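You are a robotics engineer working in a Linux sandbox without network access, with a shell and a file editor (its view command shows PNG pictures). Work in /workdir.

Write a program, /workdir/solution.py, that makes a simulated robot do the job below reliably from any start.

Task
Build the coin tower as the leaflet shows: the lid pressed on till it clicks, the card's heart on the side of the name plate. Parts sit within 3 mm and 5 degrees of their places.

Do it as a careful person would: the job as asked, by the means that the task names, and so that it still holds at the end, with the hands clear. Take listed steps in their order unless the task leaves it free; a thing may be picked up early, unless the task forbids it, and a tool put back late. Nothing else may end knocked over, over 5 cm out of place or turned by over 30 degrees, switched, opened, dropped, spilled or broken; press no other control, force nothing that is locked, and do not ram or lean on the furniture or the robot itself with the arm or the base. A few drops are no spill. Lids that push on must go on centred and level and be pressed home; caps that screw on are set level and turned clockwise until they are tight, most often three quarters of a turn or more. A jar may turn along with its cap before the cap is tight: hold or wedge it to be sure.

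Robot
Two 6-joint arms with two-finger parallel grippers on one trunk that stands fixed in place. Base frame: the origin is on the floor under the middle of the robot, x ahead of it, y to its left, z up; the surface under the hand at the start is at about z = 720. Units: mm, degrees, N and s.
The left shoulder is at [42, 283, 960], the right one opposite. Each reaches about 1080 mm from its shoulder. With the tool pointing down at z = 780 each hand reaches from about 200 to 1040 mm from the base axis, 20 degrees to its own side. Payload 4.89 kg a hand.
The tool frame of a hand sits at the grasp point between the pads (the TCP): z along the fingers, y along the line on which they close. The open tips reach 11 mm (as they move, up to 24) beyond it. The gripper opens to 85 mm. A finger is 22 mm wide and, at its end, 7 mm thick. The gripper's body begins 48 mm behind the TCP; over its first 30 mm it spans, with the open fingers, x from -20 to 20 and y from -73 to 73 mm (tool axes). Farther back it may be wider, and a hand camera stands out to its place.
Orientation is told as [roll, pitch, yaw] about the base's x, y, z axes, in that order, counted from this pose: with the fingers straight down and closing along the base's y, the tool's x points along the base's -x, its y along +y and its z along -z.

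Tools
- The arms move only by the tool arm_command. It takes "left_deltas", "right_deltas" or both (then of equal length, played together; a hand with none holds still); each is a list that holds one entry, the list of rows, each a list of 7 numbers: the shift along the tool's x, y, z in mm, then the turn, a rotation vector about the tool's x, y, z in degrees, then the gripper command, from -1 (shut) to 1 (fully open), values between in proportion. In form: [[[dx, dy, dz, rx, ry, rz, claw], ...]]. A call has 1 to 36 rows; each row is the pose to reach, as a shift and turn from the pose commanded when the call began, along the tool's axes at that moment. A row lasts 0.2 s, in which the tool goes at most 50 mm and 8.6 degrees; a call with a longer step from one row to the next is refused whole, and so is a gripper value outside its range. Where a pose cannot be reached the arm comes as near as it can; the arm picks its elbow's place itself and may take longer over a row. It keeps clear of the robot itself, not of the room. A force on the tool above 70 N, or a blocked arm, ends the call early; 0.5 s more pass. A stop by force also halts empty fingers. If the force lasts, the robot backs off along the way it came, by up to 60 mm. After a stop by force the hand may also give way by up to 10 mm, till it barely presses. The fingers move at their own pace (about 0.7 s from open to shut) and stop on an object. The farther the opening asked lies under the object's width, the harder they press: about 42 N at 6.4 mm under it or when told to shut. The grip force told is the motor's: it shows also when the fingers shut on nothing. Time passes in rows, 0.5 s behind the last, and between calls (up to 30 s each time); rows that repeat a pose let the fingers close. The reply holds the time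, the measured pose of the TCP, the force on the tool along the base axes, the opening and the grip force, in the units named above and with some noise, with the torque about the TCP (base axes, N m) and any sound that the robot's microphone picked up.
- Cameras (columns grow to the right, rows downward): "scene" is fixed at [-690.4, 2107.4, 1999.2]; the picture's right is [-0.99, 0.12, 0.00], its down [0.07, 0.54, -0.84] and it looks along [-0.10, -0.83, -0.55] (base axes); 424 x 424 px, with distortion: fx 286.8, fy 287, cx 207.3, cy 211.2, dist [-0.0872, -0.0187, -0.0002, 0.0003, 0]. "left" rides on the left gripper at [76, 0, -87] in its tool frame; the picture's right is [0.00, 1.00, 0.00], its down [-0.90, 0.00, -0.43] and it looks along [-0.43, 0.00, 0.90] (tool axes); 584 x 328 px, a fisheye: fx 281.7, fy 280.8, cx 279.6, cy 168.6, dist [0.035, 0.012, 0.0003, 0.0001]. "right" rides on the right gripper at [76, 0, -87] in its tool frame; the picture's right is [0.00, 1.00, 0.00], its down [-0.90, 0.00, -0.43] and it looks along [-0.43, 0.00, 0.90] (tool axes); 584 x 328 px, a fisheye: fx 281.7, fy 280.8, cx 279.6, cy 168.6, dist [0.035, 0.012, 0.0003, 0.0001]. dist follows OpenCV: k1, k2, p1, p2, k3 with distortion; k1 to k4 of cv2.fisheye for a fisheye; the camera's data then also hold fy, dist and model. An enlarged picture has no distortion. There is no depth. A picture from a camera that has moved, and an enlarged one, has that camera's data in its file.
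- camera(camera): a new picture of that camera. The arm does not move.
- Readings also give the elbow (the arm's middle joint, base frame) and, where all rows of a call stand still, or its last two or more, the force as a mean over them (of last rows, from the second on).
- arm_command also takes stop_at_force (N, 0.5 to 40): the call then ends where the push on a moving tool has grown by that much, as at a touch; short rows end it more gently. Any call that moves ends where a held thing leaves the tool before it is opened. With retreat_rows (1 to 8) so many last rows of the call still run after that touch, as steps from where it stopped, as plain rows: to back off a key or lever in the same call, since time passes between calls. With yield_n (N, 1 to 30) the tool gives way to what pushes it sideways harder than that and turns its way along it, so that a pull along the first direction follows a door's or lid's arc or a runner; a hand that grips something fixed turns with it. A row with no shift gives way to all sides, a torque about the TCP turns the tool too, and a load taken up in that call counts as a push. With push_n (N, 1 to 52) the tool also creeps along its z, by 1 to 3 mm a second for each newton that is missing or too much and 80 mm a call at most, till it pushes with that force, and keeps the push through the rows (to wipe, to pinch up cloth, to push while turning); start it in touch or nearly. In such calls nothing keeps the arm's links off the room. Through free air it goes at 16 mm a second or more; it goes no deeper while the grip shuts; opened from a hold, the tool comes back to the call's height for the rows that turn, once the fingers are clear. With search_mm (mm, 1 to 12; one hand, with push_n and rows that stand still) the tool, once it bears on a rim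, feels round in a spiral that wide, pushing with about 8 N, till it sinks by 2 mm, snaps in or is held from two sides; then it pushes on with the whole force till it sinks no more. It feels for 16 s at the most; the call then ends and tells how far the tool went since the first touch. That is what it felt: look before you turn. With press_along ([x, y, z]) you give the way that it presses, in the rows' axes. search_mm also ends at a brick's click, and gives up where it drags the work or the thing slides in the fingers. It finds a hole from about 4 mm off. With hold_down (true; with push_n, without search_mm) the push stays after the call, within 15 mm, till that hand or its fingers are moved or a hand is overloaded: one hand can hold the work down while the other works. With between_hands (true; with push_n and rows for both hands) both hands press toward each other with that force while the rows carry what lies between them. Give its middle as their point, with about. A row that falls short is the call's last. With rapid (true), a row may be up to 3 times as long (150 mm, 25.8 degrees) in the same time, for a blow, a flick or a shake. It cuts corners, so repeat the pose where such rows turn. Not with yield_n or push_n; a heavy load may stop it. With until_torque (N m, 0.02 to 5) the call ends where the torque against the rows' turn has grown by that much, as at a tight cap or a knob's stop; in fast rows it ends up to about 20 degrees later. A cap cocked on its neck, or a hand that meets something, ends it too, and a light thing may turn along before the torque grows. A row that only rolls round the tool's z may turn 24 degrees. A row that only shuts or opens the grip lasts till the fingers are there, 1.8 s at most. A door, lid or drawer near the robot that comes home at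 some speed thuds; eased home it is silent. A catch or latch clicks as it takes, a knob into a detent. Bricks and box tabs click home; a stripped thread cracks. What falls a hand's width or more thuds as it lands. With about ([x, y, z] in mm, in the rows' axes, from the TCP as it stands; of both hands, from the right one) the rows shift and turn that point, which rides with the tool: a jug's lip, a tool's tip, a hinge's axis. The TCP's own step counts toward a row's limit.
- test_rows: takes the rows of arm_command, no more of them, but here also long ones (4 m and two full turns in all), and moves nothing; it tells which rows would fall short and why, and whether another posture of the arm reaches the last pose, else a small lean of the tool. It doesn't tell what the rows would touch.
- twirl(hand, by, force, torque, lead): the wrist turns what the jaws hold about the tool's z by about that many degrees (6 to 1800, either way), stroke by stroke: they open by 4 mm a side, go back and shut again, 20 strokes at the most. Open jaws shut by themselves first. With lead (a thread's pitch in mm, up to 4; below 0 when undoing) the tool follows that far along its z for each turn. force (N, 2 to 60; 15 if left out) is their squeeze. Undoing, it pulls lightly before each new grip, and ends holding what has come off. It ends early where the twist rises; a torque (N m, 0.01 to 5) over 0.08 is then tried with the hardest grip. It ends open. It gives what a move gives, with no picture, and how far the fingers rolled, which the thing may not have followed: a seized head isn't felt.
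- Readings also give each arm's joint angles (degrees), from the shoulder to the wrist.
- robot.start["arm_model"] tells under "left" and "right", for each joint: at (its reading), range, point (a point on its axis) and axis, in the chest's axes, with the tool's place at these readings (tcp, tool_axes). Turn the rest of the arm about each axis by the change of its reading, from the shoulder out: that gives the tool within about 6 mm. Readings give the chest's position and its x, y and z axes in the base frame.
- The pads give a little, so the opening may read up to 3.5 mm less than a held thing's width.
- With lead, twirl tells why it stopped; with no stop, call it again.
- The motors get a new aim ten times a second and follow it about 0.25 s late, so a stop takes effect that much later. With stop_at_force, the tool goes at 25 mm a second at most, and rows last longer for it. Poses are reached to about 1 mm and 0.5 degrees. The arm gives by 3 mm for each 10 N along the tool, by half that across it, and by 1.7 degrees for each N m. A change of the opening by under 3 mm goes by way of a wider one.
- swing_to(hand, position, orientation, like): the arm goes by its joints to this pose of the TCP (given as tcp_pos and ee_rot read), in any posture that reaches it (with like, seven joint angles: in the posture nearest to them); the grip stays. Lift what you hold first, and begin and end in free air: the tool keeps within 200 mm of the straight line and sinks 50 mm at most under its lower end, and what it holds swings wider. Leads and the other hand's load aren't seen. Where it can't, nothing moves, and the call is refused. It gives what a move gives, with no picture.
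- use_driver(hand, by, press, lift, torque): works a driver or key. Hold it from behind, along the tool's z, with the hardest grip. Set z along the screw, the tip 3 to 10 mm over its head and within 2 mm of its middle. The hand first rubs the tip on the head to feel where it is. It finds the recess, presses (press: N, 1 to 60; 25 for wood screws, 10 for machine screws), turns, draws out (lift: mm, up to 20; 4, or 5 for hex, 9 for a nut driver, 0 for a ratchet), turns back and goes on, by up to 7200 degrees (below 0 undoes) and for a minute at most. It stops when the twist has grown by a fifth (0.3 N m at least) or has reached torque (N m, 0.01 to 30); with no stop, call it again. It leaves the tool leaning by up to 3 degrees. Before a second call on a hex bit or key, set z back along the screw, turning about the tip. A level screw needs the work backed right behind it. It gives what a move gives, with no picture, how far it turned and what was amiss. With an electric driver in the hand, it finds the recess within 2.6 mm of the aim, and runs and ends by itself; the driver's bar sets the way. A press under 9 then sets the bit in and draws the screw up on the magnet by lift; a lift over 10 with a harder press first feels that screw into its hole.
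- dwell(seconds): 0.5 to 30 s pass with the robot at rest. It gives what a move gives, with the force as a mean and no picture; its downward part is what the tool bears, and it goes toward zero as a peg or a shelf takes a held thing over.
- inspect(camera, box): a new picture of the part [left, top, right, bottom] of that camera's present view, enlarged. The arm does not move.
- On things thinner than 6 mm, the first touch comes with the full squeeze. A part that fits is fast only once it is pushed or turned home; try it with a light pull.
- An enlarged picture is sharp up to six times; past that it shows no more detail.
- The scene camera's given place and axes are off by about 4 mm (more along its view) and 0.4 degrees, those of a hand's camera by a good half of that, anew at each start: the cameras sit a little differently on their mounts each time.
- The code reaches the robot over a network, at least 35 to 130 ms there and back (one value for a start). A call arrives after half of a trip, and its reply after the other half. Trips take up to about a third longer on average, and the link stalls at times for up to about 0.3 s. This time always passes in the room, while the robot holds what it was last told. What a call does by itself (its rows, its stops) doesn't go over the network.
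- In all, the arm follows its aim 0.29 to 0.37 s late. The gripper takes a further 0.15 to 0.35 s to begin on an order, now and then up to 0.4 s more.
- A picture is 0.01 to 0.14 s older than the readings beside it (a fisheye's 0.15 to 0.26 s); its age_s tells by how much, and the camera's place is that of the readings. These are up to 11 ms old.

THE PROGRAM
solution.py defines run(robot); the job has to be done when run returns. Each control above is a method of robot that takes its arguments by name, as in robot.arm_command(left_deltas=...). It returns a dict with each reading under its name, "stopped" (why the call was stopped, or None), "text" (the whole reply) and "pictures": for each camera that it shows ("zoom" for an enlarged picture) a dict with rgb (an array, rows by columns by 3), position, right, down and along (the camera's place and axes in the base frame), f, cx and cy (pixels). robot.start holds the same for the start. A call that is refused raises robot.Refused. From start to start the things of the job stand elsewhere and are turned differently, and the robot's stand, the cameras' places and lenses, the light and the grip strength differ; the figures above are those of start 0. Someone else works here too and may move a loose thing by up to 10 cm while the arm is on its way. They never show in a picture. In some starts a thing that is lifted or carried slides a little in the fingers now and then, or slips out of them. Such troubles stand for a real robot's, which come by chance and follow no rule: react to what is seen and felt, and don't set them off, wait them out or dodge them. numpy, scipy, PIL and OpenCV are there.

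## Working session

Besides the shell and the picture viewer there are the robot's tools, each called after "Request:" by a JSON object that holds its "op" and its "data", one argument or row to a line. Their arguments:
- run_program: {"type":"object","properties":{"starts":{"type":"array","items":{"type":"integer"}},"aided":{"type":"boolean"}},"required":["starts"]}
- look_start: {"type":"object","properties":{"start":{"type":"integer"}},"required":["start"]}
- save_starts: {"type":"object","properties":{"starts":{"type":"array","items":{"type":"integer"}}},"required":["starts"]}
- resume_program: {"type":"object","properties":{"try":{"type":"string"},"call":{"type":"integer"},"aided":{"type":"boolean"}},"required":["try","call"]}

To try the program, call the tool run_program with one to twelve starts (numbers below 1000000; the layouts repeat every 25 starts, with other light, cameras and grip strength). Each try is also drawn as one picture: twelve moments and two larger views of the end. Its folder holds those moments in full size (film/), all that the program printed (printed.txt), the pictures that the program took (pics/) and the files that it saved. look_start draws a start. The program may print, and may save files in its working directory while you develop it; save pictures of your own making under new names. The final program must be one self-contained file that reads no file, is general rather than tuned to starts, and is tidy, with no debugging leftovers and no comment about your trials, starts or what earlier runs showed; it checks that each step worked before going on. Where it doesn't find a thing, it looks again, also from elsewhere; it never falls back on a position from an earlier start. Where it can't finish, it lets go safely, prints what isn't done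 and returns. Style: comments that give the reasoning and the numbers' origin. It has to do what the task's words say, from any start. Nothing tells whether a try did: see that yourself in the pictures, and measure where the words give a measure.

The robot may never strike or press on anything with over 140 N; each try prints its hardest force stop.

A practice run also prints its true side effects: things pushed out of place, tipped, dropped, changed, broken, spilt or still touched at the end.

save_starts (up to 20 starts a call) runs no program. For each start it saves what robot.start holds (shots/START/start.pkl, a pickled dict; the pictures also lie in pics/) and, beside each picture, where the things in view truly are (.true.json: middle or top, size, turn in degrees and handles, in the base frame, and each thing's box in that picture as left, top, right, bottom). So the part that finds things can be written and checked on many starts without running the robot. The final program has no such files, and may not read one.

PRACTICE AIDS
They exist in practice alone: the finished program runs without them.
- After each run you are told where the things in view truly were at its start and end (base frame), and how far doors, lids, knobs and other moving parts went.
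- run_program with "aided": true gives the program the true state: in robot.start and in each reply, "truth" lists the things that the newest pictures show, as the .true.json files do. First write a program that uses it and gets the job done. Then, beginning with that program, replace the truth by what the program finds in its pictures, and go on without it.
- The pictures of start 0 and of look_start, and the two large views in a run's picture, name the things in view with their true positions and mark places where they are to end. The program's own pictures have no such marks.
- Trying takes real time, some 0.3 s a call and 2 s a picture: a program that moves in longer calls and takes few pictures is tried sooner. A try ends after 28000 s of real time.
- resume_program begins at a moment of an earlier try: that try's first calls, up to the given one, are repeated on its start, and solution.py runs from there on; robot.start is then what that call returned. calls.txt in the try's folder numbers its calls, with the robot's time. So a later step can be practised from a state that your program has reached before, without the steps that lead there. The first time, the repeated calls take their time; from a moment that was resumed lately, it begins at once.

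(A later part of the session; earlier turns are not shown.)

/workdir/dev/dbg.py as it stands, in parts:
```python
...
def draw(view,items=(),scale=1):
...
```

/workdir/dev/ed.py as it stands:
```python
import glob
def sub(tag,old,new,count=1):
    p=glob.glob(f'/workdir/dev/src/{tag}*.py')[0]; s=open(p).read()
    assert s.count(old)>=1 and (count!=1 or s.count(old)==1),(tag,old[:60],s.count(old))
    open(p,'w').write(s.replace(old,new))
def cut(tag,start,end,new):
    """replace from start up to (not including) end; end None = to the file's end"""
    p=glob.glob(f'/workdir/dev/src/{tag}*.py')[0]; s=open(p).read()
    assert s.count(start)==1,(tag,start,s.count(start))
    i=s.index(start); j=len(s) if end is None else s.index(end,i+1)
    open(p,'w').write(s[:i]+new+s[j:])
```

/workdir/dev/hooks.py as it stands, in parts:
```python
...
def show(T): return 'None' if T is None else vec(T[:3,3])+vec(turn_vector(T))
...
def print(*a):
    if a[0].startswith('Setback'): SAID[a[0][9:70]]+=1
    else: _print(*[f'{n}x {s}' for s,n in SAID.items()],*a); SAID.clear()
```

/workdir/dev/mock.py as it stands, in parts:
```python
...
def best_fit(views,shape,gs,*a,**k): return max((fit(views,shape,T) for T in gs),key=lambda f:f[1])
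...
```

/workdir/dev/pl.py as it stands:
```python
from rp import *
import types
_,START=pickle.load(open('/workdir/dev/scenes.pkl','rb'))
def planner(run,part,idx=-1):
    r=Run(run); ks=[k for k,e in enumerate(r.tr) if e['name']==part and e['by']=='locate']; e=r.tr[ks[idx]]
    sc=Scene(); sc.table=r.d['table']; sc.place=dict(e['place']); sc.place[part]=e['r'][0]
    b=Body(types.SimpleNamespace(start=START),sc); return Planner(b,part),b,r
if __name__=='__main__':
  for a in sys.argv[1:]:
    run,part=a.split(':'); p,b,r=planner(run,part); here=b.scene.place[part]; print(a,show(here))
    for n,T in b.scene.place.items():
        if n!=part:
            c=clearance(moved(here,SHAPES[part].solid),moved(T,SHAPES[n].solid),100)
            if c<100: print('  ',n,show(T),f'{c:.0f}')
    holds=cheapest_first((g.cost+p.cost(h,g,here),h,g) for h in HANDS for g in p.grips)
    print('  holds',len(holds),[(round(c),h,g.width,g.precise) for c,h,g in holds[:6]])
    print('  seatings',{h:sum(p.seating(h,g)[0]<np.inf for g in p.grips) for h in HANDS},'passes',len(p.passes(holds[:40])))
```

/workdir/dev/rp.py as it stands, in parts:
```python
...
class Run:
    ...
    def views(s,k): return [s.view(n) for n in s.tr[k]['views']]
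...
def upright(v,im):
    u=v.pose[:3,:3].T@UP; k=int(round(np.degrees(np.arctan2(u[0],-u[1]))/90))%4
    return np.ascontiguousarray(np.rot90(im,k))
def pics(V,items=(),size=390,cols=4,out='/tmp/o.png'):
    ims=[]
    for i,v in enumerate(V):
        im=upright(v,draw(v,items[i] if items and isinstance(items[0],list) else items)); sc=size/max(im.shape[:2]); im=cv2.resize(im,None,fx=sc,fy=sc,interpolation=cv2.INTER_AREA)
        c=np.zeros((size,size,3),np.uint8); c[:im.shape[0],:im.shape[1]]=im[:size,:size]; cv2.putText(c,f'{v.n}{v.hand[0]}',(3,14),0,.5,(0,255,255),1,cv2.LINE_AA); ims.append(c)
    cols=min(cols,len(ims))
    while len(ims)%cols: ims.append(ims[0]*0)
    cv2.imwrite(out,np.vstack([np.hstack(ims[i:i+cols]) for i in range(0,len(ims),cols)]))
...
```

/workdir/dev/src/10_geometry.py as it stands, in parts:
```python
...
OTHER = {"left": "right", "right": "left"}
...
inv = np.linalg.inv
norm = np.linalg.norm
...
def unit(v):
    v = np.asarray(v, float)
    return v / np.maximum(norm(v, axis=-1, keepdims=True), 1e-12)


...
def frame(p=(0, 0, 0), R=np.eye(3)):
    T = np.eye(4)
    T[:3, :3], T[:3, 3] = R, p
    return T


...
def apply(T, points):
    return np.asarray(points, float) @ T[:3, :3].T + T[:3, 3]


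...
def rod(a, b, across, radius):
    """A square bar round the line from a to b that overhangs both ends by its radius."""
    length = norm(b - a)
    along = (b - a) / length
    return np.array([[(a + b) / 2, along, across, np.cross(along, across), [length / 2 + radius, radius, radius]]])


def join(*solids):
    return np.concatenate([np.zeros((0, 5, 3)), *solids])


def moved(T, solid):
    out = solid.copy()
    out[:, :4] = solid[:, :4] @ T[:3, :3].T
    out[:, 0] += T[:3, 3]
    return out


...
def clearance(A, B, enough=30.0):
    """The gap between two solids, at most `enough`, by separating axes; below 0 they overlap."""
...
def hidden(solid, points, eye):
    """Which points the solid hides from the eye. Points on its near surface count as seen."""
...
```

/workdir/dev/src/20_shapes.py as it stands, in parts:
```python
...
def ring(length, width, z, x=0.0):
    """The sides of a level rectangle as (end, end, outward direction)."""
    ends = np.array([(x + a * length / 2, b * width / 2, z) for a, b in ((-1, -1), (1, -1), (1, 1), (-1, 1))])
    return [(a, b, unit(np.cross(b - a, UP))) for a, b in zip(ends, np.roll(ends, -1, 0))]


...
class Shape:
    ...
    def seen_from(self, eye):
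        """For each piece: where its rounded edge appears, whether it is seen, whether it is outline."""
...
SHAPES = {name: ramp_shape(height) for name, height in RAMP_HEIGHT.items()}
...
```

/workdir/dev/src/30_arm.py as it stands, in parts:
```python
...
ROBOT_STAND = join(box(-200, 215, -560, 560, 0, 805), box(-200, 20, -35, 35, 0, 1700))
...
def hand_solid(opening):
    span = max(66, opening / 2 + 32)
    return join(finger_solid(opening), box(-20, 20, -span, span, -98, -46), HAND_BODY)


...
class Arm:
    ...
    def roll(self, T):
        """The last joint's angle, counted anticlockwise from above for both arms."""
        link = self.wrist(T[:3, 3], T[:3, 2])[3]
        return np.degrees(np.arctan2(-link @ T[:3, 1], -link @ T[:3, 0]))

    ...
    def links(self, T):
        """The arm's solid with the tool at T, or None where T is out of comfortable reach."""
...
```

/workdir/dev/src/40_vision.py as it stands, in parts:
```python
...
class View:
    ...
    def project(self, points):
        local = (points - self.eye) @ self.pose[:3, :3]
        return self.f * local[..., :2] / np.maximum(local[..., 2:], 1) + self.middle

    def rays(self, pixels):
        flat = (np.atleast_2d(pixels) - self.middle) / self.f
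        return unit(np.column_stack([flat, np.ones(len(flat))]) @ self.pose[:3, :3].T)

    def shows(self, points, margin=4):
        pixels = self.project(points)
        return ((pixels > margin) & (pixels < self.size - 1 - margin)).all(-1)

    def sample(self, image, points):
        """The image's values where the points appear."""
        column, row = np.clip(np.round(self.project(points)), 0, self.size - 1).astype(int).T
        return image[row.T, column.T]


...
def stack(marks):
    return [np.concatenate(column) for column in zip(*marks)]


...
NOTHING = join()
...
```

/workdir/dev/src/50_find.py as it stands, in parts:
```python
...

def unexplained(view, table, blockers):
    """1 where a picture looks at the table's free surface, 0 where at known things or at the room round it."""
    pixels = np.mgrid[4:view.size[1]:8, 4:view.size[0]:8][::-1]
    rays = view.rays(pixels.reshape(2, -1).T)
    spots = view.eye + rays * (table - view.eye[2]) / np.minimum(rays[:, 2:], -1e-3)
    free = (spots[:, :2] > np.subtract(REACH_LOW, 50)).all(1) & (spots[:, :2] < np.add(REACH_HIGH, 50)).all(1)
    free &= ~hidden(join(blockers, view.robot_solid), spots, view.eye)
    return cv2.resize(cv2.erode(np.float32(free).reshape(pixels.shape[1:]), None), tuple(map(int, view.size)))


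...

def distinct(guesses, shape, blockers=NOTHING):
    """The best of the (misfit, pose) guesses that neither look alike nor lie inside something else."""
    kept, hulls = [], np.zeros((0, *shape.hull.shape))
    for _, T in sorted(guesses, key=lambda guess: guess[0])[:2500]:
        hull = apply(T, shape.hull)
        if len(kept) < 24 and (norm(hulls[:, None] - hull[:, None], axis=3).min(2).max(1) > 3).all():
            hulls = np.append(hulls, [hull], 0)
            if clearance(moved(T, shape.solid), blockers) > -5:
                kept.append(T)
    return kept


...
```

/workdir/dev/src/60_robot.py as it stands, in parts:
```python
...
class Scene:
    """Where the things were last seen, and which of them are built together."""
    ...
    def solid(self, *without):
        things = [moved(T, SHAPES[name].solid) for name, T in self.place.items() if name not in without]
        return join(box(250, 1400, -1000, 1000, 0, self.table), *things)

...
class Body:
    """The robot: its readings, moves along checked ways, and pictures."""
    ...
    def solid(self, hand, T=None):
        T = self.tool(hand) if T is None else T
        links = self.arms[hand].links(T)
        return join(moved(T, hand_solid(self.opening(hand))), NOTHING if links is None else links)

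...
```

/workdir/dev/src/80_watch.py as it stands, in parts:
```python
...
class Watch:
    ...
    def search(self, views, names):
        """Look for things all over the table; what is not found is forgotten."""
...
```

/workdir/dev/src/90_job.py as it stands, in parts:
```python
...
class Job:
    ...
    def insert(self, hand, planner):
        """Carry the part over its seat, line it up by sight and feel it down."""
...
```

```bash
cd /workdir && grep "passed its limit" runs/016_start11/log.txt | grep follow: | cut -c1-600; cat > /tmp/a.py <<'EOF'
import sys; sys.path.insert(0,'/workdir/dev')
from pl import *
import re
b=Body(types.SimpleNamespace(start=START),Scene())
for d in sorted(glob.glob('/workdir/runs/01[56]_*')):
    r=Run(os.path.basename(d))
    for hand,rows,other,text in r.d.get('short',[]):
        l=[l for l in text.split('\n') if 'out of reach' in l][0]
        m=re.search(r'\(row (\d+): ([^;]*); short by ([^)]*)',l); k=int(m.group(1))-1; T=rows[k]; a=b.arms[hand]; L=a.links(T); Lo=b.arms[OTHER[hand]].links(other)
        H=moved(T,hand_solid(85)); O=join(moved(other,hand_solid(85)),NOTHING if Lo is None else Lo)
        print(d[-11:],hand[0],m.group(2)[-18:],m.group(3)[:40],'tcp',T[:3,3].round(),'z',T[:3,2].round(2),'roll %.0f'%a.roll(T),'Lnone' if L is None else 'self %.0f %.0f'%(clearance(H,L[:1],99),clearance(H[6:],L[1:2],99)),'other %.0f'%clearance(join(H,NOTHING if L is None else L),O,99),'stand %.0f'%clearance(join(H,NOTHING if L is None else L[1:]),ROBOT_STAND,99))
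EOF
python3 /tmp/a.py
```

```text
818   follow:follow l  w2.9 F[0.0 0.8 -1.6] row 8 (right hand): the force on the tool passed its limit at 76 N (the readings are from after the stop) (hand on the other arm) left hand out of reach, approached as far as the arm can: row 8 (row 8: the arm would meet the other arm; short by 3.0 mm and 4.0 degrees)
932   follow:follow l  w3.5 F[-3.4 -0.2 -2.7] row 10 (right hand): the force on the tool passed its limit at 75 N (the readings are from after the stop) (hand on the other arm)
016_start11 l meet the other arm 3.0 mm and 4.0 degrees tcp [652. 223. 920.] z [ 0.19  0.15 -0.97] roll 13 self 99 86 other -22 stand 99
016_start11 l meet the other arm 5.0 mm and 4.0 degrees tcp [644. 226. 919.] z [ 0.15  0.17 -0.97] roll 22 self 99 99 other -18 stand 99
016_start11 l meet the other arm 4.0 mm and 0.0 degrees tcp [636. 226. 917.] z [ 0.2   0.17 -0.97] roll 18 self 99 94 other -11 stand 99
016_start11 l meet the other arm 4.0 mm and 0.0 degrees tcp [636. 226. 916.] z [ 0.2   0.17 -0.97] roll 18 self 99 94 other -11 stand 99
016_start12 l meet the other arm 12.0 mm and 2.0 degrees tcp [ 504. -227.  812.] z [ 0.1  -0.85 -0.52] roll 140 self 99 99 other -13 stand 99
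016_start17 l t the robot's body 32.0 mm and 0.0 degrees tcp [599. -61. 846.] z [ 0.44  0.88 -0.18] roll -88 self 99 23 other 56 stand 99
016_start17 l t the robot's body 10.0 mm and 3.0 degrees tcp [ 440.  -14. 1009.] z [ 0.98  0.12 -0.14] roll -132 self 99 49 other 48 stand 78
```

```bash
cd /workdir && cp -r dev/src dev/src_016 && cat > /tmp/e.py <<'EOF'
import sys; sys.path.insert(0,'/workdir/dev')
from ed import *
cut('50','def unexplained(','def distinct(','''def edge_field(image, pixel):
    """Where an image has edges and how they run, as doubled angles, smeared over 2 mm; a pixel is so many mm."""
    image = cv2.GaussianBlur(image, (0, 0), 0.5 / pixel)
    slope = (cv2.Sobel(image, -1, 1, 0) + 1j * cv2.Sobel(image, -1, 0, 1)) / (8 * pixel)
    doubled = np.atleast_3d(slope ** 2).sum(2)
    field = doubled / (np.abs(doubled) + 3.0 ** 2)        # faint steps, like the wood's grain, count for little
    return cv2.GaussianBlur(field.real, (0, 0), 2 / pixel) + 1j * cv2.GaussianBlur(field.imag, (0, 0), 2 / pixel)


def edge_support(views, fields, points, directions, blockers=NOTHING):
    """How well the pictures bear out edges through these points that run in these directions."""
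    support = 0
    for view, field in zip(views, fields):
        run = unit(view.project(points + directions) - view.project(points)) @ (1, -1j)
        seen = view.shows(points) & ~hidden(blockers, points.reshape(-1, 3), view.eye).reshape(run.shape)
        support = support - seen * (view.sample(field, points) * run ** 2).real
    return support


def straight_edges(views, pixels):
    """The ends in space of all pairs of line segments, from two pictures, that may show the same edge."""
    sights, edges = [], [np.zeros((0, 2, 3))]
    for view, pixel in zip(views, pixels):
        lines = cv2.createLineSegmentDetector(scale=min(pixel, 0.9)).detect(np.uint8(view.rgb[..., 1:].mean(2)))[0]
        ends = np.zeros((0, 2, 2)) if lines is None else lines.reshape(-1, 2, 2)
        ends = ends[norm(ends[:, 0] - ends[:, 1], axis=1) * pixel > 20]
        sights.append((view.eye, view.rays(ends.reshape(-1, 2)).reshape(-1, 2, 3)))

    def cut(eye, rays, other_eye, other_rays):
        planes = np.cross(other_rays[:, 0], other_rays[:, 1])
        return eye + rays[:, None] * (planes @ (other_eye - eye) / (rays @ planes.T + 1e-12)).transpose(0, 2, 1)[..., None]

    for first, second in itertools.combinations(sights, 2):
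        a, b = cut(*first, *second).reshape(-1, 2, 3), cut(*second, *first).transpose(1, 0, 2, 3).reshape(-1, 2, 3)
        misses = norm(a[:, :, None] - b[:, None], axis=3)
        # They must end at one corner together; either may break off before the other corner.
        shared = (misses.min((1, 2)) < 12) & (norm(a.mean(1) - b.mean(1), axis=1) < 25)
        edges += [a[shared], b[shared]]
    return np.concatenate(edges)


def line_guesses(views, lines, low, high, blockers):
    """Poses, with their misfit, that lay one of a thing's lines along an edge in space and its others on more."""
    pixels = [norm(view.eye - (low + high) / 2) / view.f for view in views]
    fields = [edge_field(view.rgb, pixel) for view, pixel in zip(views, pixels)]
    edges = straight_edges(views, pixels)
    lengths = norm(edges[:, 1] - edges[:, 0], axis=1)
    edges = edges[(lengths > 40) & (lengths < 145) & ((edges > low - 4) & (edges < high)).all((1, 2))]
    shares = np.linspace(0.1, 0.9, 5)[:, None, None]
    runs, spans = edges[:, 1] - edges[:, 0], lines[:, 1] - lines[:, 0]
    support = edge_support(views, fields, edges[:, 0] + shares * runs, unit(runs), blockers).sum(0)
    points, directions = (lines[:, 0] + shares * spans).reshape(-1, 3), np.tile(unit(spans), (len(shares), 1))
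    guesses = []
    for edge in edges[np.argsort(-support)[:NE]]:
        for (a, b), (start, end) in itertools.product((edge, edge[::-1]), lines[:NL]):
            if 0.5 < norm(b - a) / norm(end - start) < 1.08:
                turns = (Rotation.from_rotvec(np.outer(np.arange(0, 360, 3), unit(b - a)), degrees=True)
                         * Rotation.align_vectors(b - a, end - start)[0]).as_matrix()
                placed = a + (points - start) @ turns.transpose(0, 2, 1)
                match = edge_support(views, fields, placed, directions @ turns.transpose(0, 2, 1)).sum(1)
                best = np.argmax(match * (placed[..., 2].min(1) > low[2] - 6))
                R = turns[best]
                match = edge_support(views, fields, placed[best], directions @ R.T, blockers).sum()
                guesses.append((-match, frame(a - R @ start, R)))
    return guesses


CELL = 2.0                                            # mm to a pixel of a picture laid flat


def rectangle_guesses(*a, **k): pass


''')
EOF
python3 /tmp/e.py; cat > dev/t3d.py <<'EOF'
from rp import *
import rp,dbg
G=dbg.__dict__
G['NE']=int(sys.argv[1])
def loop(ps): return list(zip(ps,ps[1:]+ps[:1]))
LINES={'card':np.array(loop([(-40,0,0),(40,0,0),(40,0,100),(-40,0,100)]),float),
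 'case':np.array([((-57,y,z),(57,y,z)) for z in (4,125) for y in (-22,22)]+[((x,y,0),(x,y,135)) for x in (-57,57) for y in (-22,22)]+[((x,-22,z),(x,22,z)) for z in (4,125) for x in (-57,57)],float)}
G['NL']=2
TRUE={('016_start6',186):(544,-79,747),('016_start10',178):(497,-202,747),('016_start11',149):(500,-81,756),('016_start12',150):(676,5,748),('016_start13',181):(534,-267,772),('016_start14',148):(667,-148,804),('016_start17',217):(576,7,760),('016_start10',214):(680,12,773),('016_start14',134):(758,-178,774)}
def blockers(place,name,table):
    sc=Scene(); sc.place=place; sc.table=table
    rims=join(*[rod(a,b,o,7) for a,b,o in ring(620,280,-2)])
    return join(sc.blockers(name),moved(place['board'],join(SHAPES['board'].solid[1:],rims))),sc.solid(name)
def one(run,k,true):
    r=Run(run); e=r.tr[k]; V=r.views(k); n=e['name']; low,high=e['a'][:2]; bl,solid=blockers(e['place'],n,r.d['table']); t0=time.time()
    g=line_guesses(V,LINES[n],low,high,bl); t1=time.time(); D=distinct(g,SHAPES[n],solid)
    T,s=best_fit(V,SHAPES[n],D,bl,flips=SHAPES[n].flips)
    ds=[norm(apply(P,SHAPES[n].centre)-true) for P in D]; d=norm(apply(T,SHAPES[n].centre)-true) if s else 999
    return d,f"{run} {k} {n} {e['by']} old {e['r'][1]:.2f} new {s:.2f} d {d:.0f} rank {[i for i,x in enumerate(ds) if x<9][:3]} n {len(g)} {t1-t0:.1f}s {time.time()-t1:.1f}s"
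if __name__=='__main__':
    for (run,k),t in TRUE.items(): print(one(run,k,t)[1],flush=True)
EOF
python3 dev/t3d.py 150
```

```text
016_start6 186 card search old 0.44 new 0.83 d 335 rank [15, 21] n 456 1.7s 0.8s
016_start10 178 card search old 0.47 new 0.65 d 348 rank [18, 21] n 290 1.2s 0.6s
016_start11 149 card search old 0.43 new 0.92 d 338 rank [4, 5, 9] n 504 1.9s 0.7s
016_start12 150 card search old 0.47 new 0.80 d 216 rank [0, 1, 2] n 456 1.8s 0.7s
016_start13 181 card search old 0.42 new 0.84 d 264 rank [] n 488 2.0s 0.7s
016_start14 148 card search old 0.47 new 0.64 d 287 rank [] n 416 1.6s 0.8s
016_start17 217 card search old 0.48 new 0.69 d 1 rank [0, 1, 2] n 462 1.6s 0.9s
016_start10 214 case search old 0.30 new 0.60 d 2 rank [0, 1, 2] n 460 3.5s 1.7s
016_start14 134 case search old 0.40 new 0.37 d 18 rank [] n 424 3.1s 1.3s
```

```bash
cd /workdir && cat > /tmp/a.py <<'EOF'
import sys; sys.path.insert(0,'/workdir/dev'); sys.argv=['',150]
from t3d import *
ims=[]
for (run,k),t in list(TRUE.items())[:6]:
    r=Run(run); e=r.tr[k]; V=r.views(k); n=e['name']; low,high=e['a'][:2]; bl,solid=blockers(e['place'],n,r.d['table'])
    g=line_guesses(V,LINES[n],low,high,bl); D=distinct(g,SHAPES[n],solid)
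    T,s=best_fit(V,SHAPES[n],D,bl,flips=SHAPES[n].flips); print(show(T))
    v=[v for v in V if v.shows(T[:3,3])][0]; ims.append((v,[(SHAPES[n],P) for P in [T]+D[:8]]))
pics([a for a,b in ims],[b for a,b in ims],450,3)
EOF
python3 /tmp/a.py
```

```text
[874.1  17.7 744.4] [ -92.7   36.7 -179.5]
[815.1 -11.9 758.6] [ 96.3 -60.7  -5.3]
[826.  -54.6 758. ] [-89.2 -60.7  -3.9]
[857.1 165.7 759.3] [ -90.   61. -176.]
[ 752.6 -171.4  759.1] [-89.9 -60.7  -1.7]
[ 942.6 -131.   743.3] [ -85.9   39.  -173.5]
```

View /tmp/o.png

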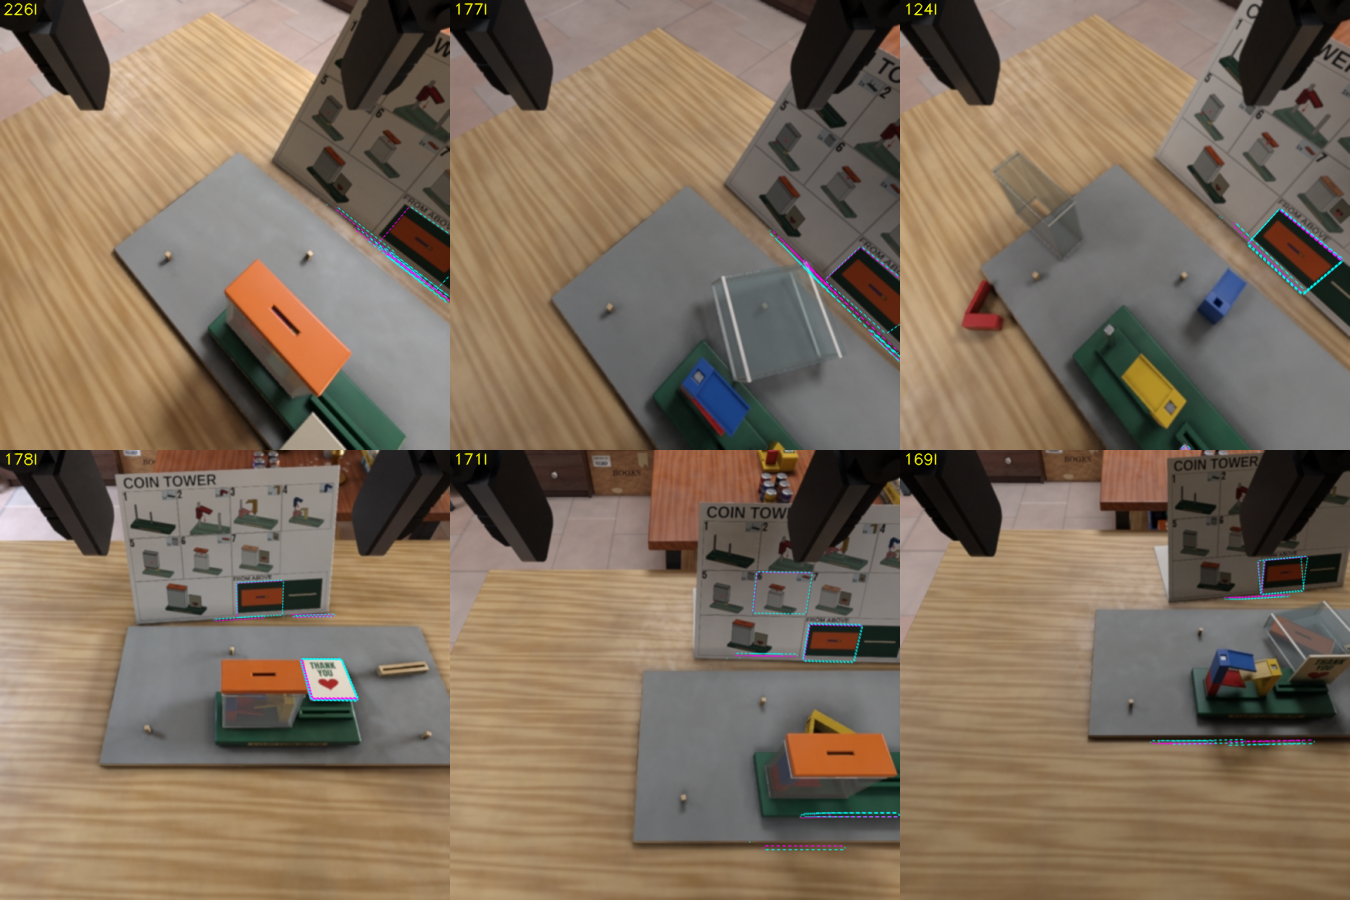

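```bash
cd /workdir && cat > /tmp/e.py <<'EOF'
import sys; sys.path.insert(0,'/workdir/dev')
from ed import *
cut('50','def straight_edges(','def line_guesses(','''def straight_edges(views, pixels):
    """The ends in space of the line segments that may show the same edge in two pictures."""
    sights, edges = [], [np.zeros((0, 2, 3))]
    for view, pixel in zip(views, pixels):
        lines = cv2.createLineSegmentDetector(scale=min(pixel, 0.9),quant=QU).detect(np.uint8(view.rgb[..., 1:].mean(2)))[0]
        ends = np.zeros((0, 2, 2)) if lines is None else lines.reshape(-1, 2, 2)
        ends = ends[norm(ends[:, 0] - ends[:, 1], axis=1) * pixel > 20]
        rays = view.rays(ends.reshape(-1, 2)).reshape(-1, 2, 3)
        sights.append((view.eye, rays, unit(np.cross(rays[:, 0], rays[:, 1]))))
    for (eye_a, rays_a, planes_a), (eye_b, rays_b, planes_b) in itertools.combinations(sights, 2):
        i, j = np.nonzero(np.abs(planes_a @ planes_b.T) < 0.98)       # flatter than this, planes cut badly
        a = eye_a + rays_a[i] * (planes_b[j] @ (eye_b - eye_a))[:, None, None] / (rays_a[i] @ planes_b[j, :, None])
        b = eye_b + rays_b[j] * (planes_a[i] @ (eye_a - eye_b))[:, None, None] / (rays_b[j] @ planes_a[i, :, None])
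        # They must end at one corner together; either may break off before the other corner.
        same = (norm(a[:, :, None] - b[:, None], axis=3).min((1, 2)) < 12) & (norm((a - b).mean(1), axis=1) < 25)
        edges += [a[same], b[same]]
    return np.concatenate(edges)


''')
EOF
python3 /tmp/e.py; python3 - <<'EOF'
p='/workdir/dev/t3d.py'; s=open(p).read()
a=s.index("    rims=join"); b=s.index("def one(")
s=s[:a]+'''    rims=join(*[rod(a,b,o,4) for a,b,o in ring(620,280,-4)])
    def grown(s,d): s=s.copy(); s[:,4]+=d; return s
    return grown(join(sc.blockers(name),moved(place['board'],join(SHAPES['board'].solid[1:],rims)),grown(moved(place['leaflet'],SHAPES['leaflet'].solid),12)),3),sc.solid(name)
'''+s[b:]
s=s.replace("G['NL']=2","G['NL']=2; G['QU']=float(sys.argv[2])")
s=s.replace("[((-57,y,z),(57,y,z)) for z in (4,125) for y in (-22,22)]+[((x,y,0),(x,y,135)) for x in (-57,57) for y in (-22,22)]","[l for y in (-22,22) for l in loop([(-57,y,4),(57,y,4),(57,y,125),(-57,y,125)])]")
open(p,'w').write(s)
EOF
python3 dev/t3d.py 150 2; python3 dev/t3d.py 300 1
```

```text
016_start6 186 card search old 0.44 new 0.68 d 1 rank [0, 1, 2] n 430 1.7s 0.8s
016_start10 178 card search old 0.47 new 0.75 d 1 rank [6, 9, 15] n 272 1.2s 0.8s
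016_start11 149 card search old 0.43 new 0.76 d 2 rank [1, 2, 3] n 434 1.8s 0.8s
016_start12 150 card search old 0.47 new 0.69 d 3 rank [0, 1, 2] n 464 2.0s 0.8s
016_start13 181 card search old 0.42 new 0.45 d 246 rank [] n 418 1.8s 0.8s
016_start14 148 card search old 0.47 new 0.37 d 212 rank [] n 396 1.5s 0.7s
016_start17 217 card search old 0.48 new 0.69 d 1 rank [0, 1, 2] n 446 1.4s 0.8s
016_start10 214 case search old 0.30 new 0.60 d 2 rank [0, 1, 2] n 478 3.1s 1.6s
016_start14 134 case search old 0.40 new 0.33 d 19 rank [] n 320 2.2s 1.4s
016_start6 186 card search old 0.44 new 0.68 d 1 rank [3, 6] n 818 3.4s 0.8s
016_start10 178 card search old 0.47 new 0.75 d 1 rank [2, 5, 7] n 684 3.1s 0.8s
016_start11 149 card search old 0.43 new 0.76 d 2 rank [20, 23] n 822 3.6s 0.8s
016_start12 150 card search old 0.47 new 0.69 d 3 rank [0, 1, 2] n 914 4.0s 0.8s
016_start13 181 card search old 0.42 new 0.46 d 351 rank [] n 894 3.9s 0.9s
016_start14 148 card search old 0.47 new 0.40 d 228 rank [] n 790 3.9s 0.9s
016_start17 217 card search old 0.48 new 0.69 d 1 rank [0, 1, 2] n 892 4.0s 1.0s
016_start10 214 case search old 0.30 new 0.60 d 2 rank [0, 1, 2] n 866 7.2s 1.8s
016_start14 134 case search old 0.40 new 0.34 d 19 rank [] n 788 6.9s 1.4s
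```

```bash
cd /workdir && cat > /tmp/a.py <<'EOF'
import sys; sys.path.insert(0,'/workdir/dev'); sys.argv=['',150,2]
from t3d import *
ims=[]
for (run,k),t in [list(TRUE.items())[i] for i in (4,8)]:
    r=Run(run); e=r.tr[k]; views=r.views(k); n=e['name']; low,high=e['a'][:2]; bl,solid=blockers(e['place'],n,r.d['table'])
    pixels = [norm(view.eye - (low + high) / 2) / view.f for view in views]; print(pixels,[v.size for v in views],[v.eye for v in views])
    fields = [edge_field(view.rgb, pixel) for view, pixel in zip(views, pixels)]
    edges = straight_edges(views, pixels); n0=len(edges)
    lengths = norm(edges[:, 1] - edges[:, 0], axis=1)
    edges = edges[(lengths > 40) & (lengths < 145) & ((edges > low - 4) & (edges < high)).all((1, 2))]
    shares = np.linspace(0.1, 0.9, 5)[:, None, None]; runs=edges[:, 1] - edges[:, 0]
    support = edge_support(views, fields, edges[:, 0] + shares * runs, unit(runs), bl).sum(0)
    o=np.argsort(-support)[:150]; print(n0,len(edges),support[o][::15])
    for v in views[1:]:
        im=draw(v)
        for E in edges[o]:
            a,b=v.project(E).round().astype(int); cv2.line(im,tuple(map(int,a)),tuple(map(int,b)),(255,255,0),1,cv2.LINE_AA)
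        ims.append(cv2.resize(upright(v,im),(450,450),interpolation=cv2.INTER_AREA))
cv2.imwrite('/tmp/o.png',np.vstack([np.hstack(ims[i:i+3]) for i in range(0,len(ims),3)]))
EOF
python3 /tmp/a.py
```

```text
[np.float64(1.3538428690659463), np.float64(1.4992193629775568), np.float64(1.34865556917029), np.float64(1.4962292262280572)] [array([584, 584]), array([584, 584]), array([584, 584]), array([584, 584])] [array([ 379.88,  188.66, 1331.97]), array([ 597.64,  541.39, 1222.7 ]), array([ 380.28, -189.17, 1329.19]), array([ 601.03, -541.25, 1221.13])]
19616 2037 [15.82 13.87 13.12 12.51 12.09 11.7  11.36 10.84 10.56 10.26]
[np.float64(1.1777130753981397), np.float64(1.4939660026392372), np.float64(1.1812863000143279), np.float64(1.4966145067019125)] [array([584, 584]), array([584, 584]), array([584, 584]), array([584, 584])] [array([ 420.18,  359.71, 1131.56]), array([ 599.97,  540.44, 1220.41]), array([ 419.78, -361.07, 1132.42]), array([ 601.51, -542.12, 1220.36])]
21684 1519 [17.87 16.51 14.38 13.2  12.5  12.12 11.81 11.63 11.4  11.21]
```

View /tmp/o.png

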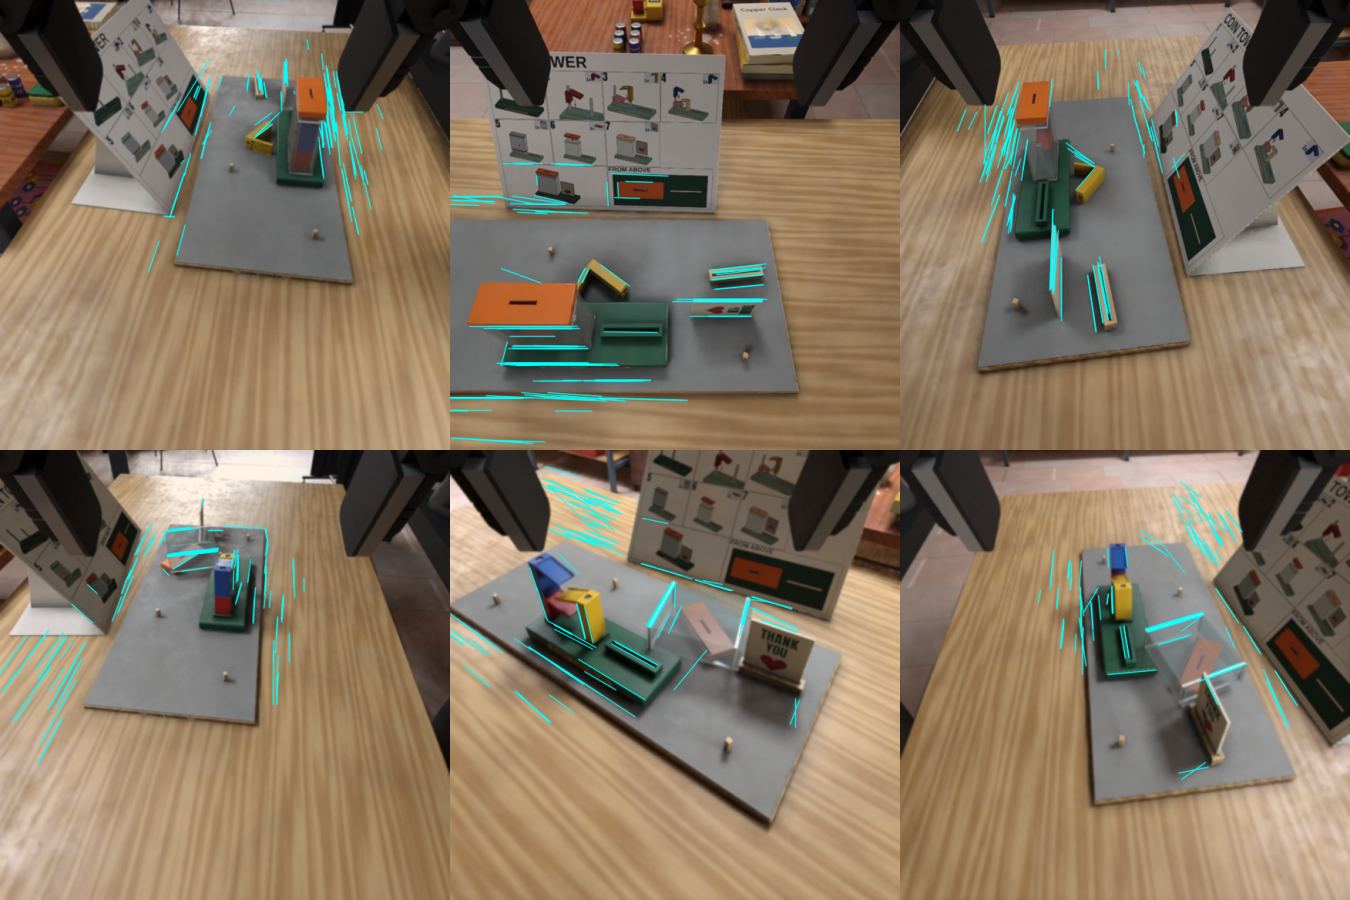

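```bash
cd /workdir && cat > /tmp/e.py <<'EOF'
import sys; sys.path.insert(0,'/workdir/dev')
from ed import *
cut('50','def edge_field(','CELL = ','''def unexplained(view, others, pixel):
    """1 all over a picture, but 0 on the edges of the other things and on the leaflet's print."""
    mask = np.ones(view.rgb.shape[:2], np.float32)
    for name, T in others.items():
        shape = SHAPES[name]
        seen = shape.seen_from(apply(inv(T), view.eye))[1]
        ends = apply(T, np.stack([shape.mid - shape.half, shape.mid + shape.half], 1)[seen])
        cv2.polylines(mask, list(np.int32(view.project(ends).round())), False, 0, int(7 / pixel) + 1)
        if name == "leaflet":
            cv2.fillConvexPoly(mask, cv2.convexHull(np.int32(view.project(apply(T, shape.mid)))), 0)
    return mask


def edge_field(view, others, pixel):
    """The unexplained edges of a picture whose pixels are so many mm wide, smeared over 2 mm.

    Directions are kept as doubled angles, so the wood's grain counts as much against as for a rectangle.
    """
    image = cv2.GaussianBlur(view.rgb, (0, 0), 0.5 / pixel)
    doubled = ((cv2.Sobel(image, -1, 0, 1) - 1j * cv2.Sobel(image, -1, 1, 0)) ** 2).sum(2) / (8 * pixel) ** 2
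    field = unexplained(view, others, pixel) * doubled / (np.abs(doubled) + KK ** 2)
    return cv2.GaussianBlur(np.dstack([field.real, field.imag]), (0, 0), 2 / pixel) @ (1, 1j)


def along(lines):
    """Five points on each line."""
    return lines[..., :1, :] + np.linspace(0.1, 0.9, 5)[:, None] * (lines[..., 1:, :] - lines[..., :1, :])


def edge_support(views, fields, lines):
    """How well the pictures bear out edges along these lines."""
    support, points = 0, along(lines)
    for view, field in zip(views, fields):
        run = unit(np.diff(view.project(lines), axis=-2)) @ (1, -1j)
        support = support + (view.shows(points) * view.sample(field, points) * run ** 2).real.mean(-1)
    return support


def straight_edges(views, fields, pixels):
    """The ends in space of the line segments that may show the same edge in two pictures."""
    sights, edges = [], [np.zeros((0, 2, 3))]
    for view, field, pixel in zip(views, fields, pixels):
        lines = cv2.createLineSegmentDetector(scale=min(pixel, 0.9)).detect(np.uint8(view.rgb[..., 1:].mean(2)))[0]
        ends = np.zeros((0, 2, 2)) if lines is None else lines.reshape(-1, 2, 2)
        rays = view.rays(ends[norm(ends[:, 0] - ends[:, 1], axis=1) * pixel > 20].reshape(-1, 2)).reshape(-1, 2, 3)
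        rays = rays[np.argsort(-edge_support([view], [field], view.eye + 100 * rays))[:NS]]
        sights.append((view.eye, rays, unit(np.cross(rays[:, 0], rays[:, 1]))))
    for (eye_a, rays_a, planes_a), (eye_b, rays_b, planes_b) in itertools.combinations(sights, 2):
        i, j = np.nonzero(np.abs(planes_a @ planes_b.T) < 0.98)       # flatter than this, planes cut badly
        a = eye_a + rays_a[i] * (planes_b[j] @ (eye_b - eye_a))[:, None, None] / (rays_a[i] @ planes_b[j, :, None])
        b = eye_b + rays_b[j] * (planes_a[i] @ (eye_a - eye_b))[:, None, None] / (rays_b[j] @ planes_a[i, :, None])
        # They must end at one corner together; either may break off before the other corner.
        same = (norm(a[:, :, None] - b[:, None], axis=3).min((1, 2)) < 12) & (norm((a - b).mean(1), axis=1) < 25)
        edges += [a[same], b[same]]
    return np.concatenate(edges)


def line_guesses(views, lines, low, high, others):
    """Poses, with their misfit, that lay a line of a thing on an edge in space and swing the rest onto more."""
    pixels = [norm(view.eye - (low + high) / 2) / view.f for view in views]
    fields = [edge_field(view, others, pixel) for view, pixel in zip(views, pixels)]
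    edges = straight_edges(views, fields, pixels)
    lengths = norm(edges[:, 1] - edges[:, 0], axis=1)
    edges = edges[(lengths > 40) & (lengths < 140) & ((edges > low - 4) & (edges < high)).all((1, 2))]
    guesses = []
    for edge in edges[np.argsort(-edge_support(views, fields, edges))[:NE]]:
        for (a, b), (start, end) in itertools.product((edge, edge[::-1]), lines[:2]):
            if 0.5 < norm(b - a) / norm(end - start) < 1.12:
                swings = Rotation.from_rotvec(np.outer(np.arange(0, 360, 3), unit(b - a)), degrees=True)
                turns = (swings * Rotation.align_vectors(b - a, end - start)[0]).as_matrix()
                placed = a + (lines - start) @ turns[:, None].swapaxes(2, 3)
                support = edge_support(views, fields, placed)
                match = SC(support)
                match[placed[..., 2].min((1, 2)) < low[2] - 6] = -9
                R = turns[np.argmax(match)]
                guesses.append((-match.max(), frame(a - R @ start, R)))
    return guesses


''')
EOF
python3 /tmp/e.py; python3 - <<'EOF'
p='/workdir/dev/t3d.py'; s=open(p).read()
s=s.replace("G['NL']=2; G['QU']=float(sys.argv[2])","G['NS']=int(sys.argv[2]); G['KK']=float(sys.argv[3]); G['SC']=[lambda s:s.sum(1),lambda s:np.sqrt(s.clip(0)).sum(1),lambda s:s[:,::2].sum(1).clip(0)*s[:,1::2].sum(1).clip(0)][int(sys.argv[4])]")
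s=s.replace("+[((x,-22,z),(x,22,z)) for z in (4,125) for x in (-57,57)]","")
s=s.replace("line_guesses(V,LINES[n],low,high,bl)","line_guesses(V,LINES[n],low,high,{k:T for k,T in e['place'].items() if k!=n})")
open(p,'w').write(s)
EOF
python3 dev/t3d.py 150 80 5 1 & python3 dev/t3d.py 150 80 8 2 > /tmp/2; wait; cat /tmp/2
```

```text
016_start6 186 card search old 0.44 new 0.68 d 1 rank [0] n 40 0.4s 0.8s
016_start10 178 card search old 0.47 new 0.75 d 1 rank [0, 1, 2] n 288 0.8s 0.8s
016_start11 149 card search old 0.43 new 0.76 d 2 rank [17, 20] n 80 0.4s 0.8s
016_start12 150 card search old 0.47 new 0.69 d 3 rank [0, 1, 2] n 264 0.7s 0.9s
016_start13 181 card search old 0.42 new 0.79 d 1 rank [0, 1, 2] n 146 0.5s 0.8s
016_start14 148 card search old 0.47 new 0.40 d 153 rank [] n 392 0.9s 0.8s
016_start17 217 card search old 0.48 new 0.69 d 1 rank [0, 1, 2] n 478 1.0s 0.9s
016_start10 214 case search old 0.30 new 0.60 d 2 rank [0, 1, 2] n 514 1.6s 1.6s
016_start14 134 case search old 0.40 new 0.38 d 458 rank [] n 456 1.7s 1.4s
016_start6 186 card search old 0.44 new 0.68 d 1 rank [0, 1, 2] n 70 0.5s 0.8s
016_start10 178 card search old 0.47 new 0.75 d 1 rank [0, 1, 2] n 288 0.8s 0.8s
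016_start11 149 card search old 0.43 new 0.76 d 2 rank [0, 1, 4] n 102 0.4s 0.7s
016_start12 150 card search old 0.47 new 0.69 d 3 rank [0, 1, 2] n 326 0.8s 0.9s
016_start13 181 card search old 0.42 new 0.79 d 1 rank [0, 1, 2] n 130 0.5s 0.7s
016_start14 148 card search old 0.47 new 0.72 d 1 rank [21] n 392 1.0s 0.8s
016_start17 217 card search old 0.48 new 0.69 d 1 rank [0, 1, 2] n 476 1.0s 0.9s
016_start10 214 case search old 0.30 new 0.60 d 2 rank [0, 1, 2] n 526 1.6s 1.6s
016_start14 134 case search old 0.40 new 0.36 d 249 rank [] n 484 1.8s 1.7s
```

```bash
cd /workdir && cat > dev/t3all.py <<'EOF'
from t3d import *
import multiprocessing as mp
jobs=[]
for d in sorted(glob.glob('/workdir/runs/01[456]_*')):
    run=os.path.basename(d); r=Run(run)
    for k,e in enumerate(r.tr):
        if e['f']=='find' and e['name'] in('case','card'):
            c=apply(e['r'][0],SHAPES[e['name']].centre) if e['r'][0] is not None else None
            t=[(kk,t) for (rr,kk),t in TRUE.items() if rr==run and r.tr[kk]['name']==e['name']]
            if e['r'][1]>(.6 if e['name']=='card' else .48): jobs.append((run,k,c))
jobs+=[(r,k,t) for (r,k),t in TRUE.items()]
cv2.setNumThreads(1)
with mp.Pool(2) as p: R=p.starmap(one,jobs)
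print(len(R)); [print(s) for d,s in R if d>7]
EOF
OMP_NUM_THREADS=1 python3 dev/t3all.py 150 80 8 2
```

```text
139
014_start1 7 card search old 0.74 new 0.43 d 547 rank [] n 262 0.7s 0.8s
014_start1 55 case locate old 0.78 new 0.42 d 17 rank [] n 84 0.3s 1.1s
014_start15 5 case search old 0.66 new 0.32 d 106 rank [] n 244 0.9s 1.1s
014_start3 5 case search old 0.56 new 0.38 d 624 rank [] n 372 1.3s 1.2s
014_start4 54 case locate old 0.80 new 0.37 d 10 rank [] n 52 0.2s 1.0s
014_start8 56 case locate old 0.54 new 0.33 d 50 rank [] n 144 0.4s 0.8s
015_start18 101 card search old 0.63 new 0.43 d 86 rank [] n 74 0.4s 0.7s
015_start23 7 card search old 0.61 new 0.62 d 7 rank [] n 434 0.9s 0.8s
015_start23 54 case locate old 0.49 new 0.21 d 124 rank [] n 110 0.3s 0.8s
016_start10 5 case search old 0.55 new 0.43 d 604 rank [] n 272 1.3s 1.4s
016_start10 188 card locate old 0.68 new 0.39 d 83 rank [] n 150 0.2s 0.4s
016_start10 194 card locate old 0.61 new 0.51 d 93 rank [] n 126 0.2s 0.4s
016_start10 202 card locate old 0.62 new 0.44 d 97 rank [] n 92 0.2s 0.4s
016_start11 5 case search old 0.51 new 0.32 d 331 rank [] n 294 1.3s 1.6s
016_start11 7 card search old 0.69 new 0.38 d 336 rank [] n 182 0.6s 0.9s
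016_start11 110 case locate old 0.64 new 0.31 d 40 rank [] n 20 0.2s 1.0s
016_start12 108 case locate old 0.72 new 0.37 d 28 rank [] n 140 0.3s 1.1s
016_start12 116 case search old 0.58 new 0.40 d 570 rank [] n 286 1.1s 1.2s
016_start12 117 case locate old 0.63 new 0.38 d 44 rank [] n 96 0.2s 0.7s
016_start13 7 card search old 0.63 new 0.62 d 13 rank [13] n 170 0.5s 0.6s
016_start13 124 case search old 0.66 new 0.37 d 129 rank [] n 96 0.5s 1.2s
016_start13 134 case search old 0.65 new 0.43 d 127 rank [] n 176 0.8s 0.9s
016_start14 7 card search old 0.64 new 0.49 d 15 rank [] n 424 0.9s 0.8s
016_start14 99 case search old 0.56 new 0.32 d 174 rank [] n 220 0.9s 1.3s
016_start14 108 case search old 0.60 new 0.37 d 350 rank [] n 192 0.8s 1.0s
016_start14 142 card locate old 0.85 new 0.75 d 14 rank [] n 418 0.6s 0.7s
016_start14 161 card locate old 0.62 new 0.46 d 217 rank [] n 170 0.3s 0.5s
016_start14 166 card locate old 0.62 new 0.62 d 141 rank [] n 176 0.3s 0.4s
016_start17 7 card search old 0.68 new 0.54 d 11 rank [16] n 266 0.7s 0.9s
016_start17 124 case search old 0.52 new 0.33 d 37 rank [] n 186 0.7s 1.2s
016_start17 125 case locate old 0.68 new 0.40 d 19 rank [] n 138 0.3s 0.8s
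016_start17 161 case locate old 0.69 new 0.40 d 146 rank [] n 186 0.4s 0.6s
016_start5 5 case search old 0.58 new 0.30 d 302 rank [] n 284 1.1s 1.5s
016_start5 7 card search old 0.62 new 0.51 d 14 rank [] n 210 0.5s 0.8s
016_start5 106 case search old 0.57 new 0.35 d 241 rank [] n 270 1.1s 1.3s
016_start6 7 card search old 0.68 new 0.49 d 19 rank [20] n 270 0.6s 0.7s
016_start6 123 case search old 0.60 new 0.48 d 458 rank [] n 260 1.0s 1.2s
016_start6 124 case locate old 0.76 new 0.37 d 67 rank [] n 388 0.7s 0.9s
016_start6 165 card locate old 0.76 new 0.79 d 9 rank [10, 21] n 208 0.3s 0.3s
016_start14 134 case search old 0.40 new 0.36 d 249 rank [] n 484 1.6s 1.6s
```

```bash
cd /workdir && cat > /tmp/a.py <<'EOF'
import sys; sys.path.insert(0,'/workdir/dev'); sys.argv=['',150,80,8,2]
from t3d import *
ims=[]
for run,k in [('014_start4',54),('016_start6',124),('016_start11',110),('016_start12',108),('014_start15',5),('016_start6',123)]:
    r=Run(run); e=r.tr[k]; views=r.views(k); n=e['name']; low,high=e['a'][:2]; others={k:T for k,T in e['place'].items() if k!=n}
    pixels = [norm(view.eye - (low + high) / 2) / view.f for view in views]
    fields = [edge_field(view, others,pixel) for view, pixel in zip(views, pixels)]
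    T=e['r'][0]; L=apply(T,LINES[n]); s=edge_support(views,fields,L)
    g=sorted(line_guesses(views,LINES[n],low,high,others),key=lambda g:g[0]); c=apply(T,SHAPES[n].centre); d=[norm(apply(P,SHAPES[n].centre)-c) for _,P in g]
    E=straight_edges(views,fields,pixels); de=np.minimum(norm(E[:,None]-L,axis=3).max(2),norm(E[:,None,::-1]-L,axis=3).max(2)).min(0)
    print(run,k,np.round(pixels,2),'true',s,G['SC'](s[None]),'best',-g[0][0],'nearest',np.argmin(d),min(d),'edge miss',de.round())
    for v,f,pixel in list(zip(views,fields,pixels))[:2]:
        im=draw(v); lines=cv2.createLineSegmentDetector(scale=min(pixel, 0.9)).detect(np.uint8(v.rgb[..., 1:].mean(2)))[0].reshape(-1,2,2)
        for a,b in lines:
            if norm(a-b)*pixel>20: cv2.line(im,tuple(map(int,a)),tuple(map(int,b)),(255,255,0),1,cv2.LINE_AA)
        h=int(110*v.f/norm(v.eye-c)); im=cv2.getRectSubPix(im,(2*h,2*h),tuple(map(float,v.project(c))))
        ims.append(cv2.resize(upright(v,im),(300,300),interpolation=cv2.INTER_AREA))
cv2.imwrite('/tmp/o.png',np.vstack([np.hstack(ims[i:i+4]) for i in range(0,len(ims),4)]))
EOF
python3 /tmp/a.py
```

```text
014_start4 54 [0.28 0.29] true [0.58 0.73 0.94 0.8  0.12 0.42 0.28 0.4 ] [4.5] best 2.958876822623364 nearest 4 9.563702633268774 edge miss [117.  32.  84.  16. 124.  56. 111.  47.]
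016_start6 124 [0.35 0.37] true [0.37 0.42 0.7  0.24 0.33 0.3  0.73 0.13] [2.34] best 3.977495788480354 nearest 382 28.7223230080794 edge miss [42. 96. 40. 68. 63. 84. 33. 66.]
016_start11 110 [0.35 0.31] true [0.15 0.12 0.3  0.34 1.31 0.46 0.98 0.43] [3.72] best 1.1752770330546234 nearest 5 32.48893627913556 edge miss [131. 109. 117.  83. 118.  71. 112.  48.]
016_start12 108 [0.29 0.31] true [1.21 0.93 1.01 0.58 0.37 0.63 0.51 0.47] [8.12] best 3.301194046503893 nearest 6 13.219376279647262 edge miss [109.  24.  91.  35. 121.  39. 120.  50.]
014_start15 5 [1.35 1.49 1.36 1.5 ] true [ 0.42  0.11 -0.09  0.3   2.18  0.56  1.    0.49] [5.13] best 6.9763480036427685 nearest 71 89.26720218941531 edge miss [ 33. 122.  96.  78.   3. 118.  97.  91.]
016_start6 123 [1.19 1.5  1.18 1.5 ] true [0.04 0.64 1.72 0.34 0.67 0.6  0.48 0.27] [5.39] best 8.841923156015085 nearest 211 23.96683262672988 edge miss [91. 75. 67. 89. 91. 79. 63. 62.]
```

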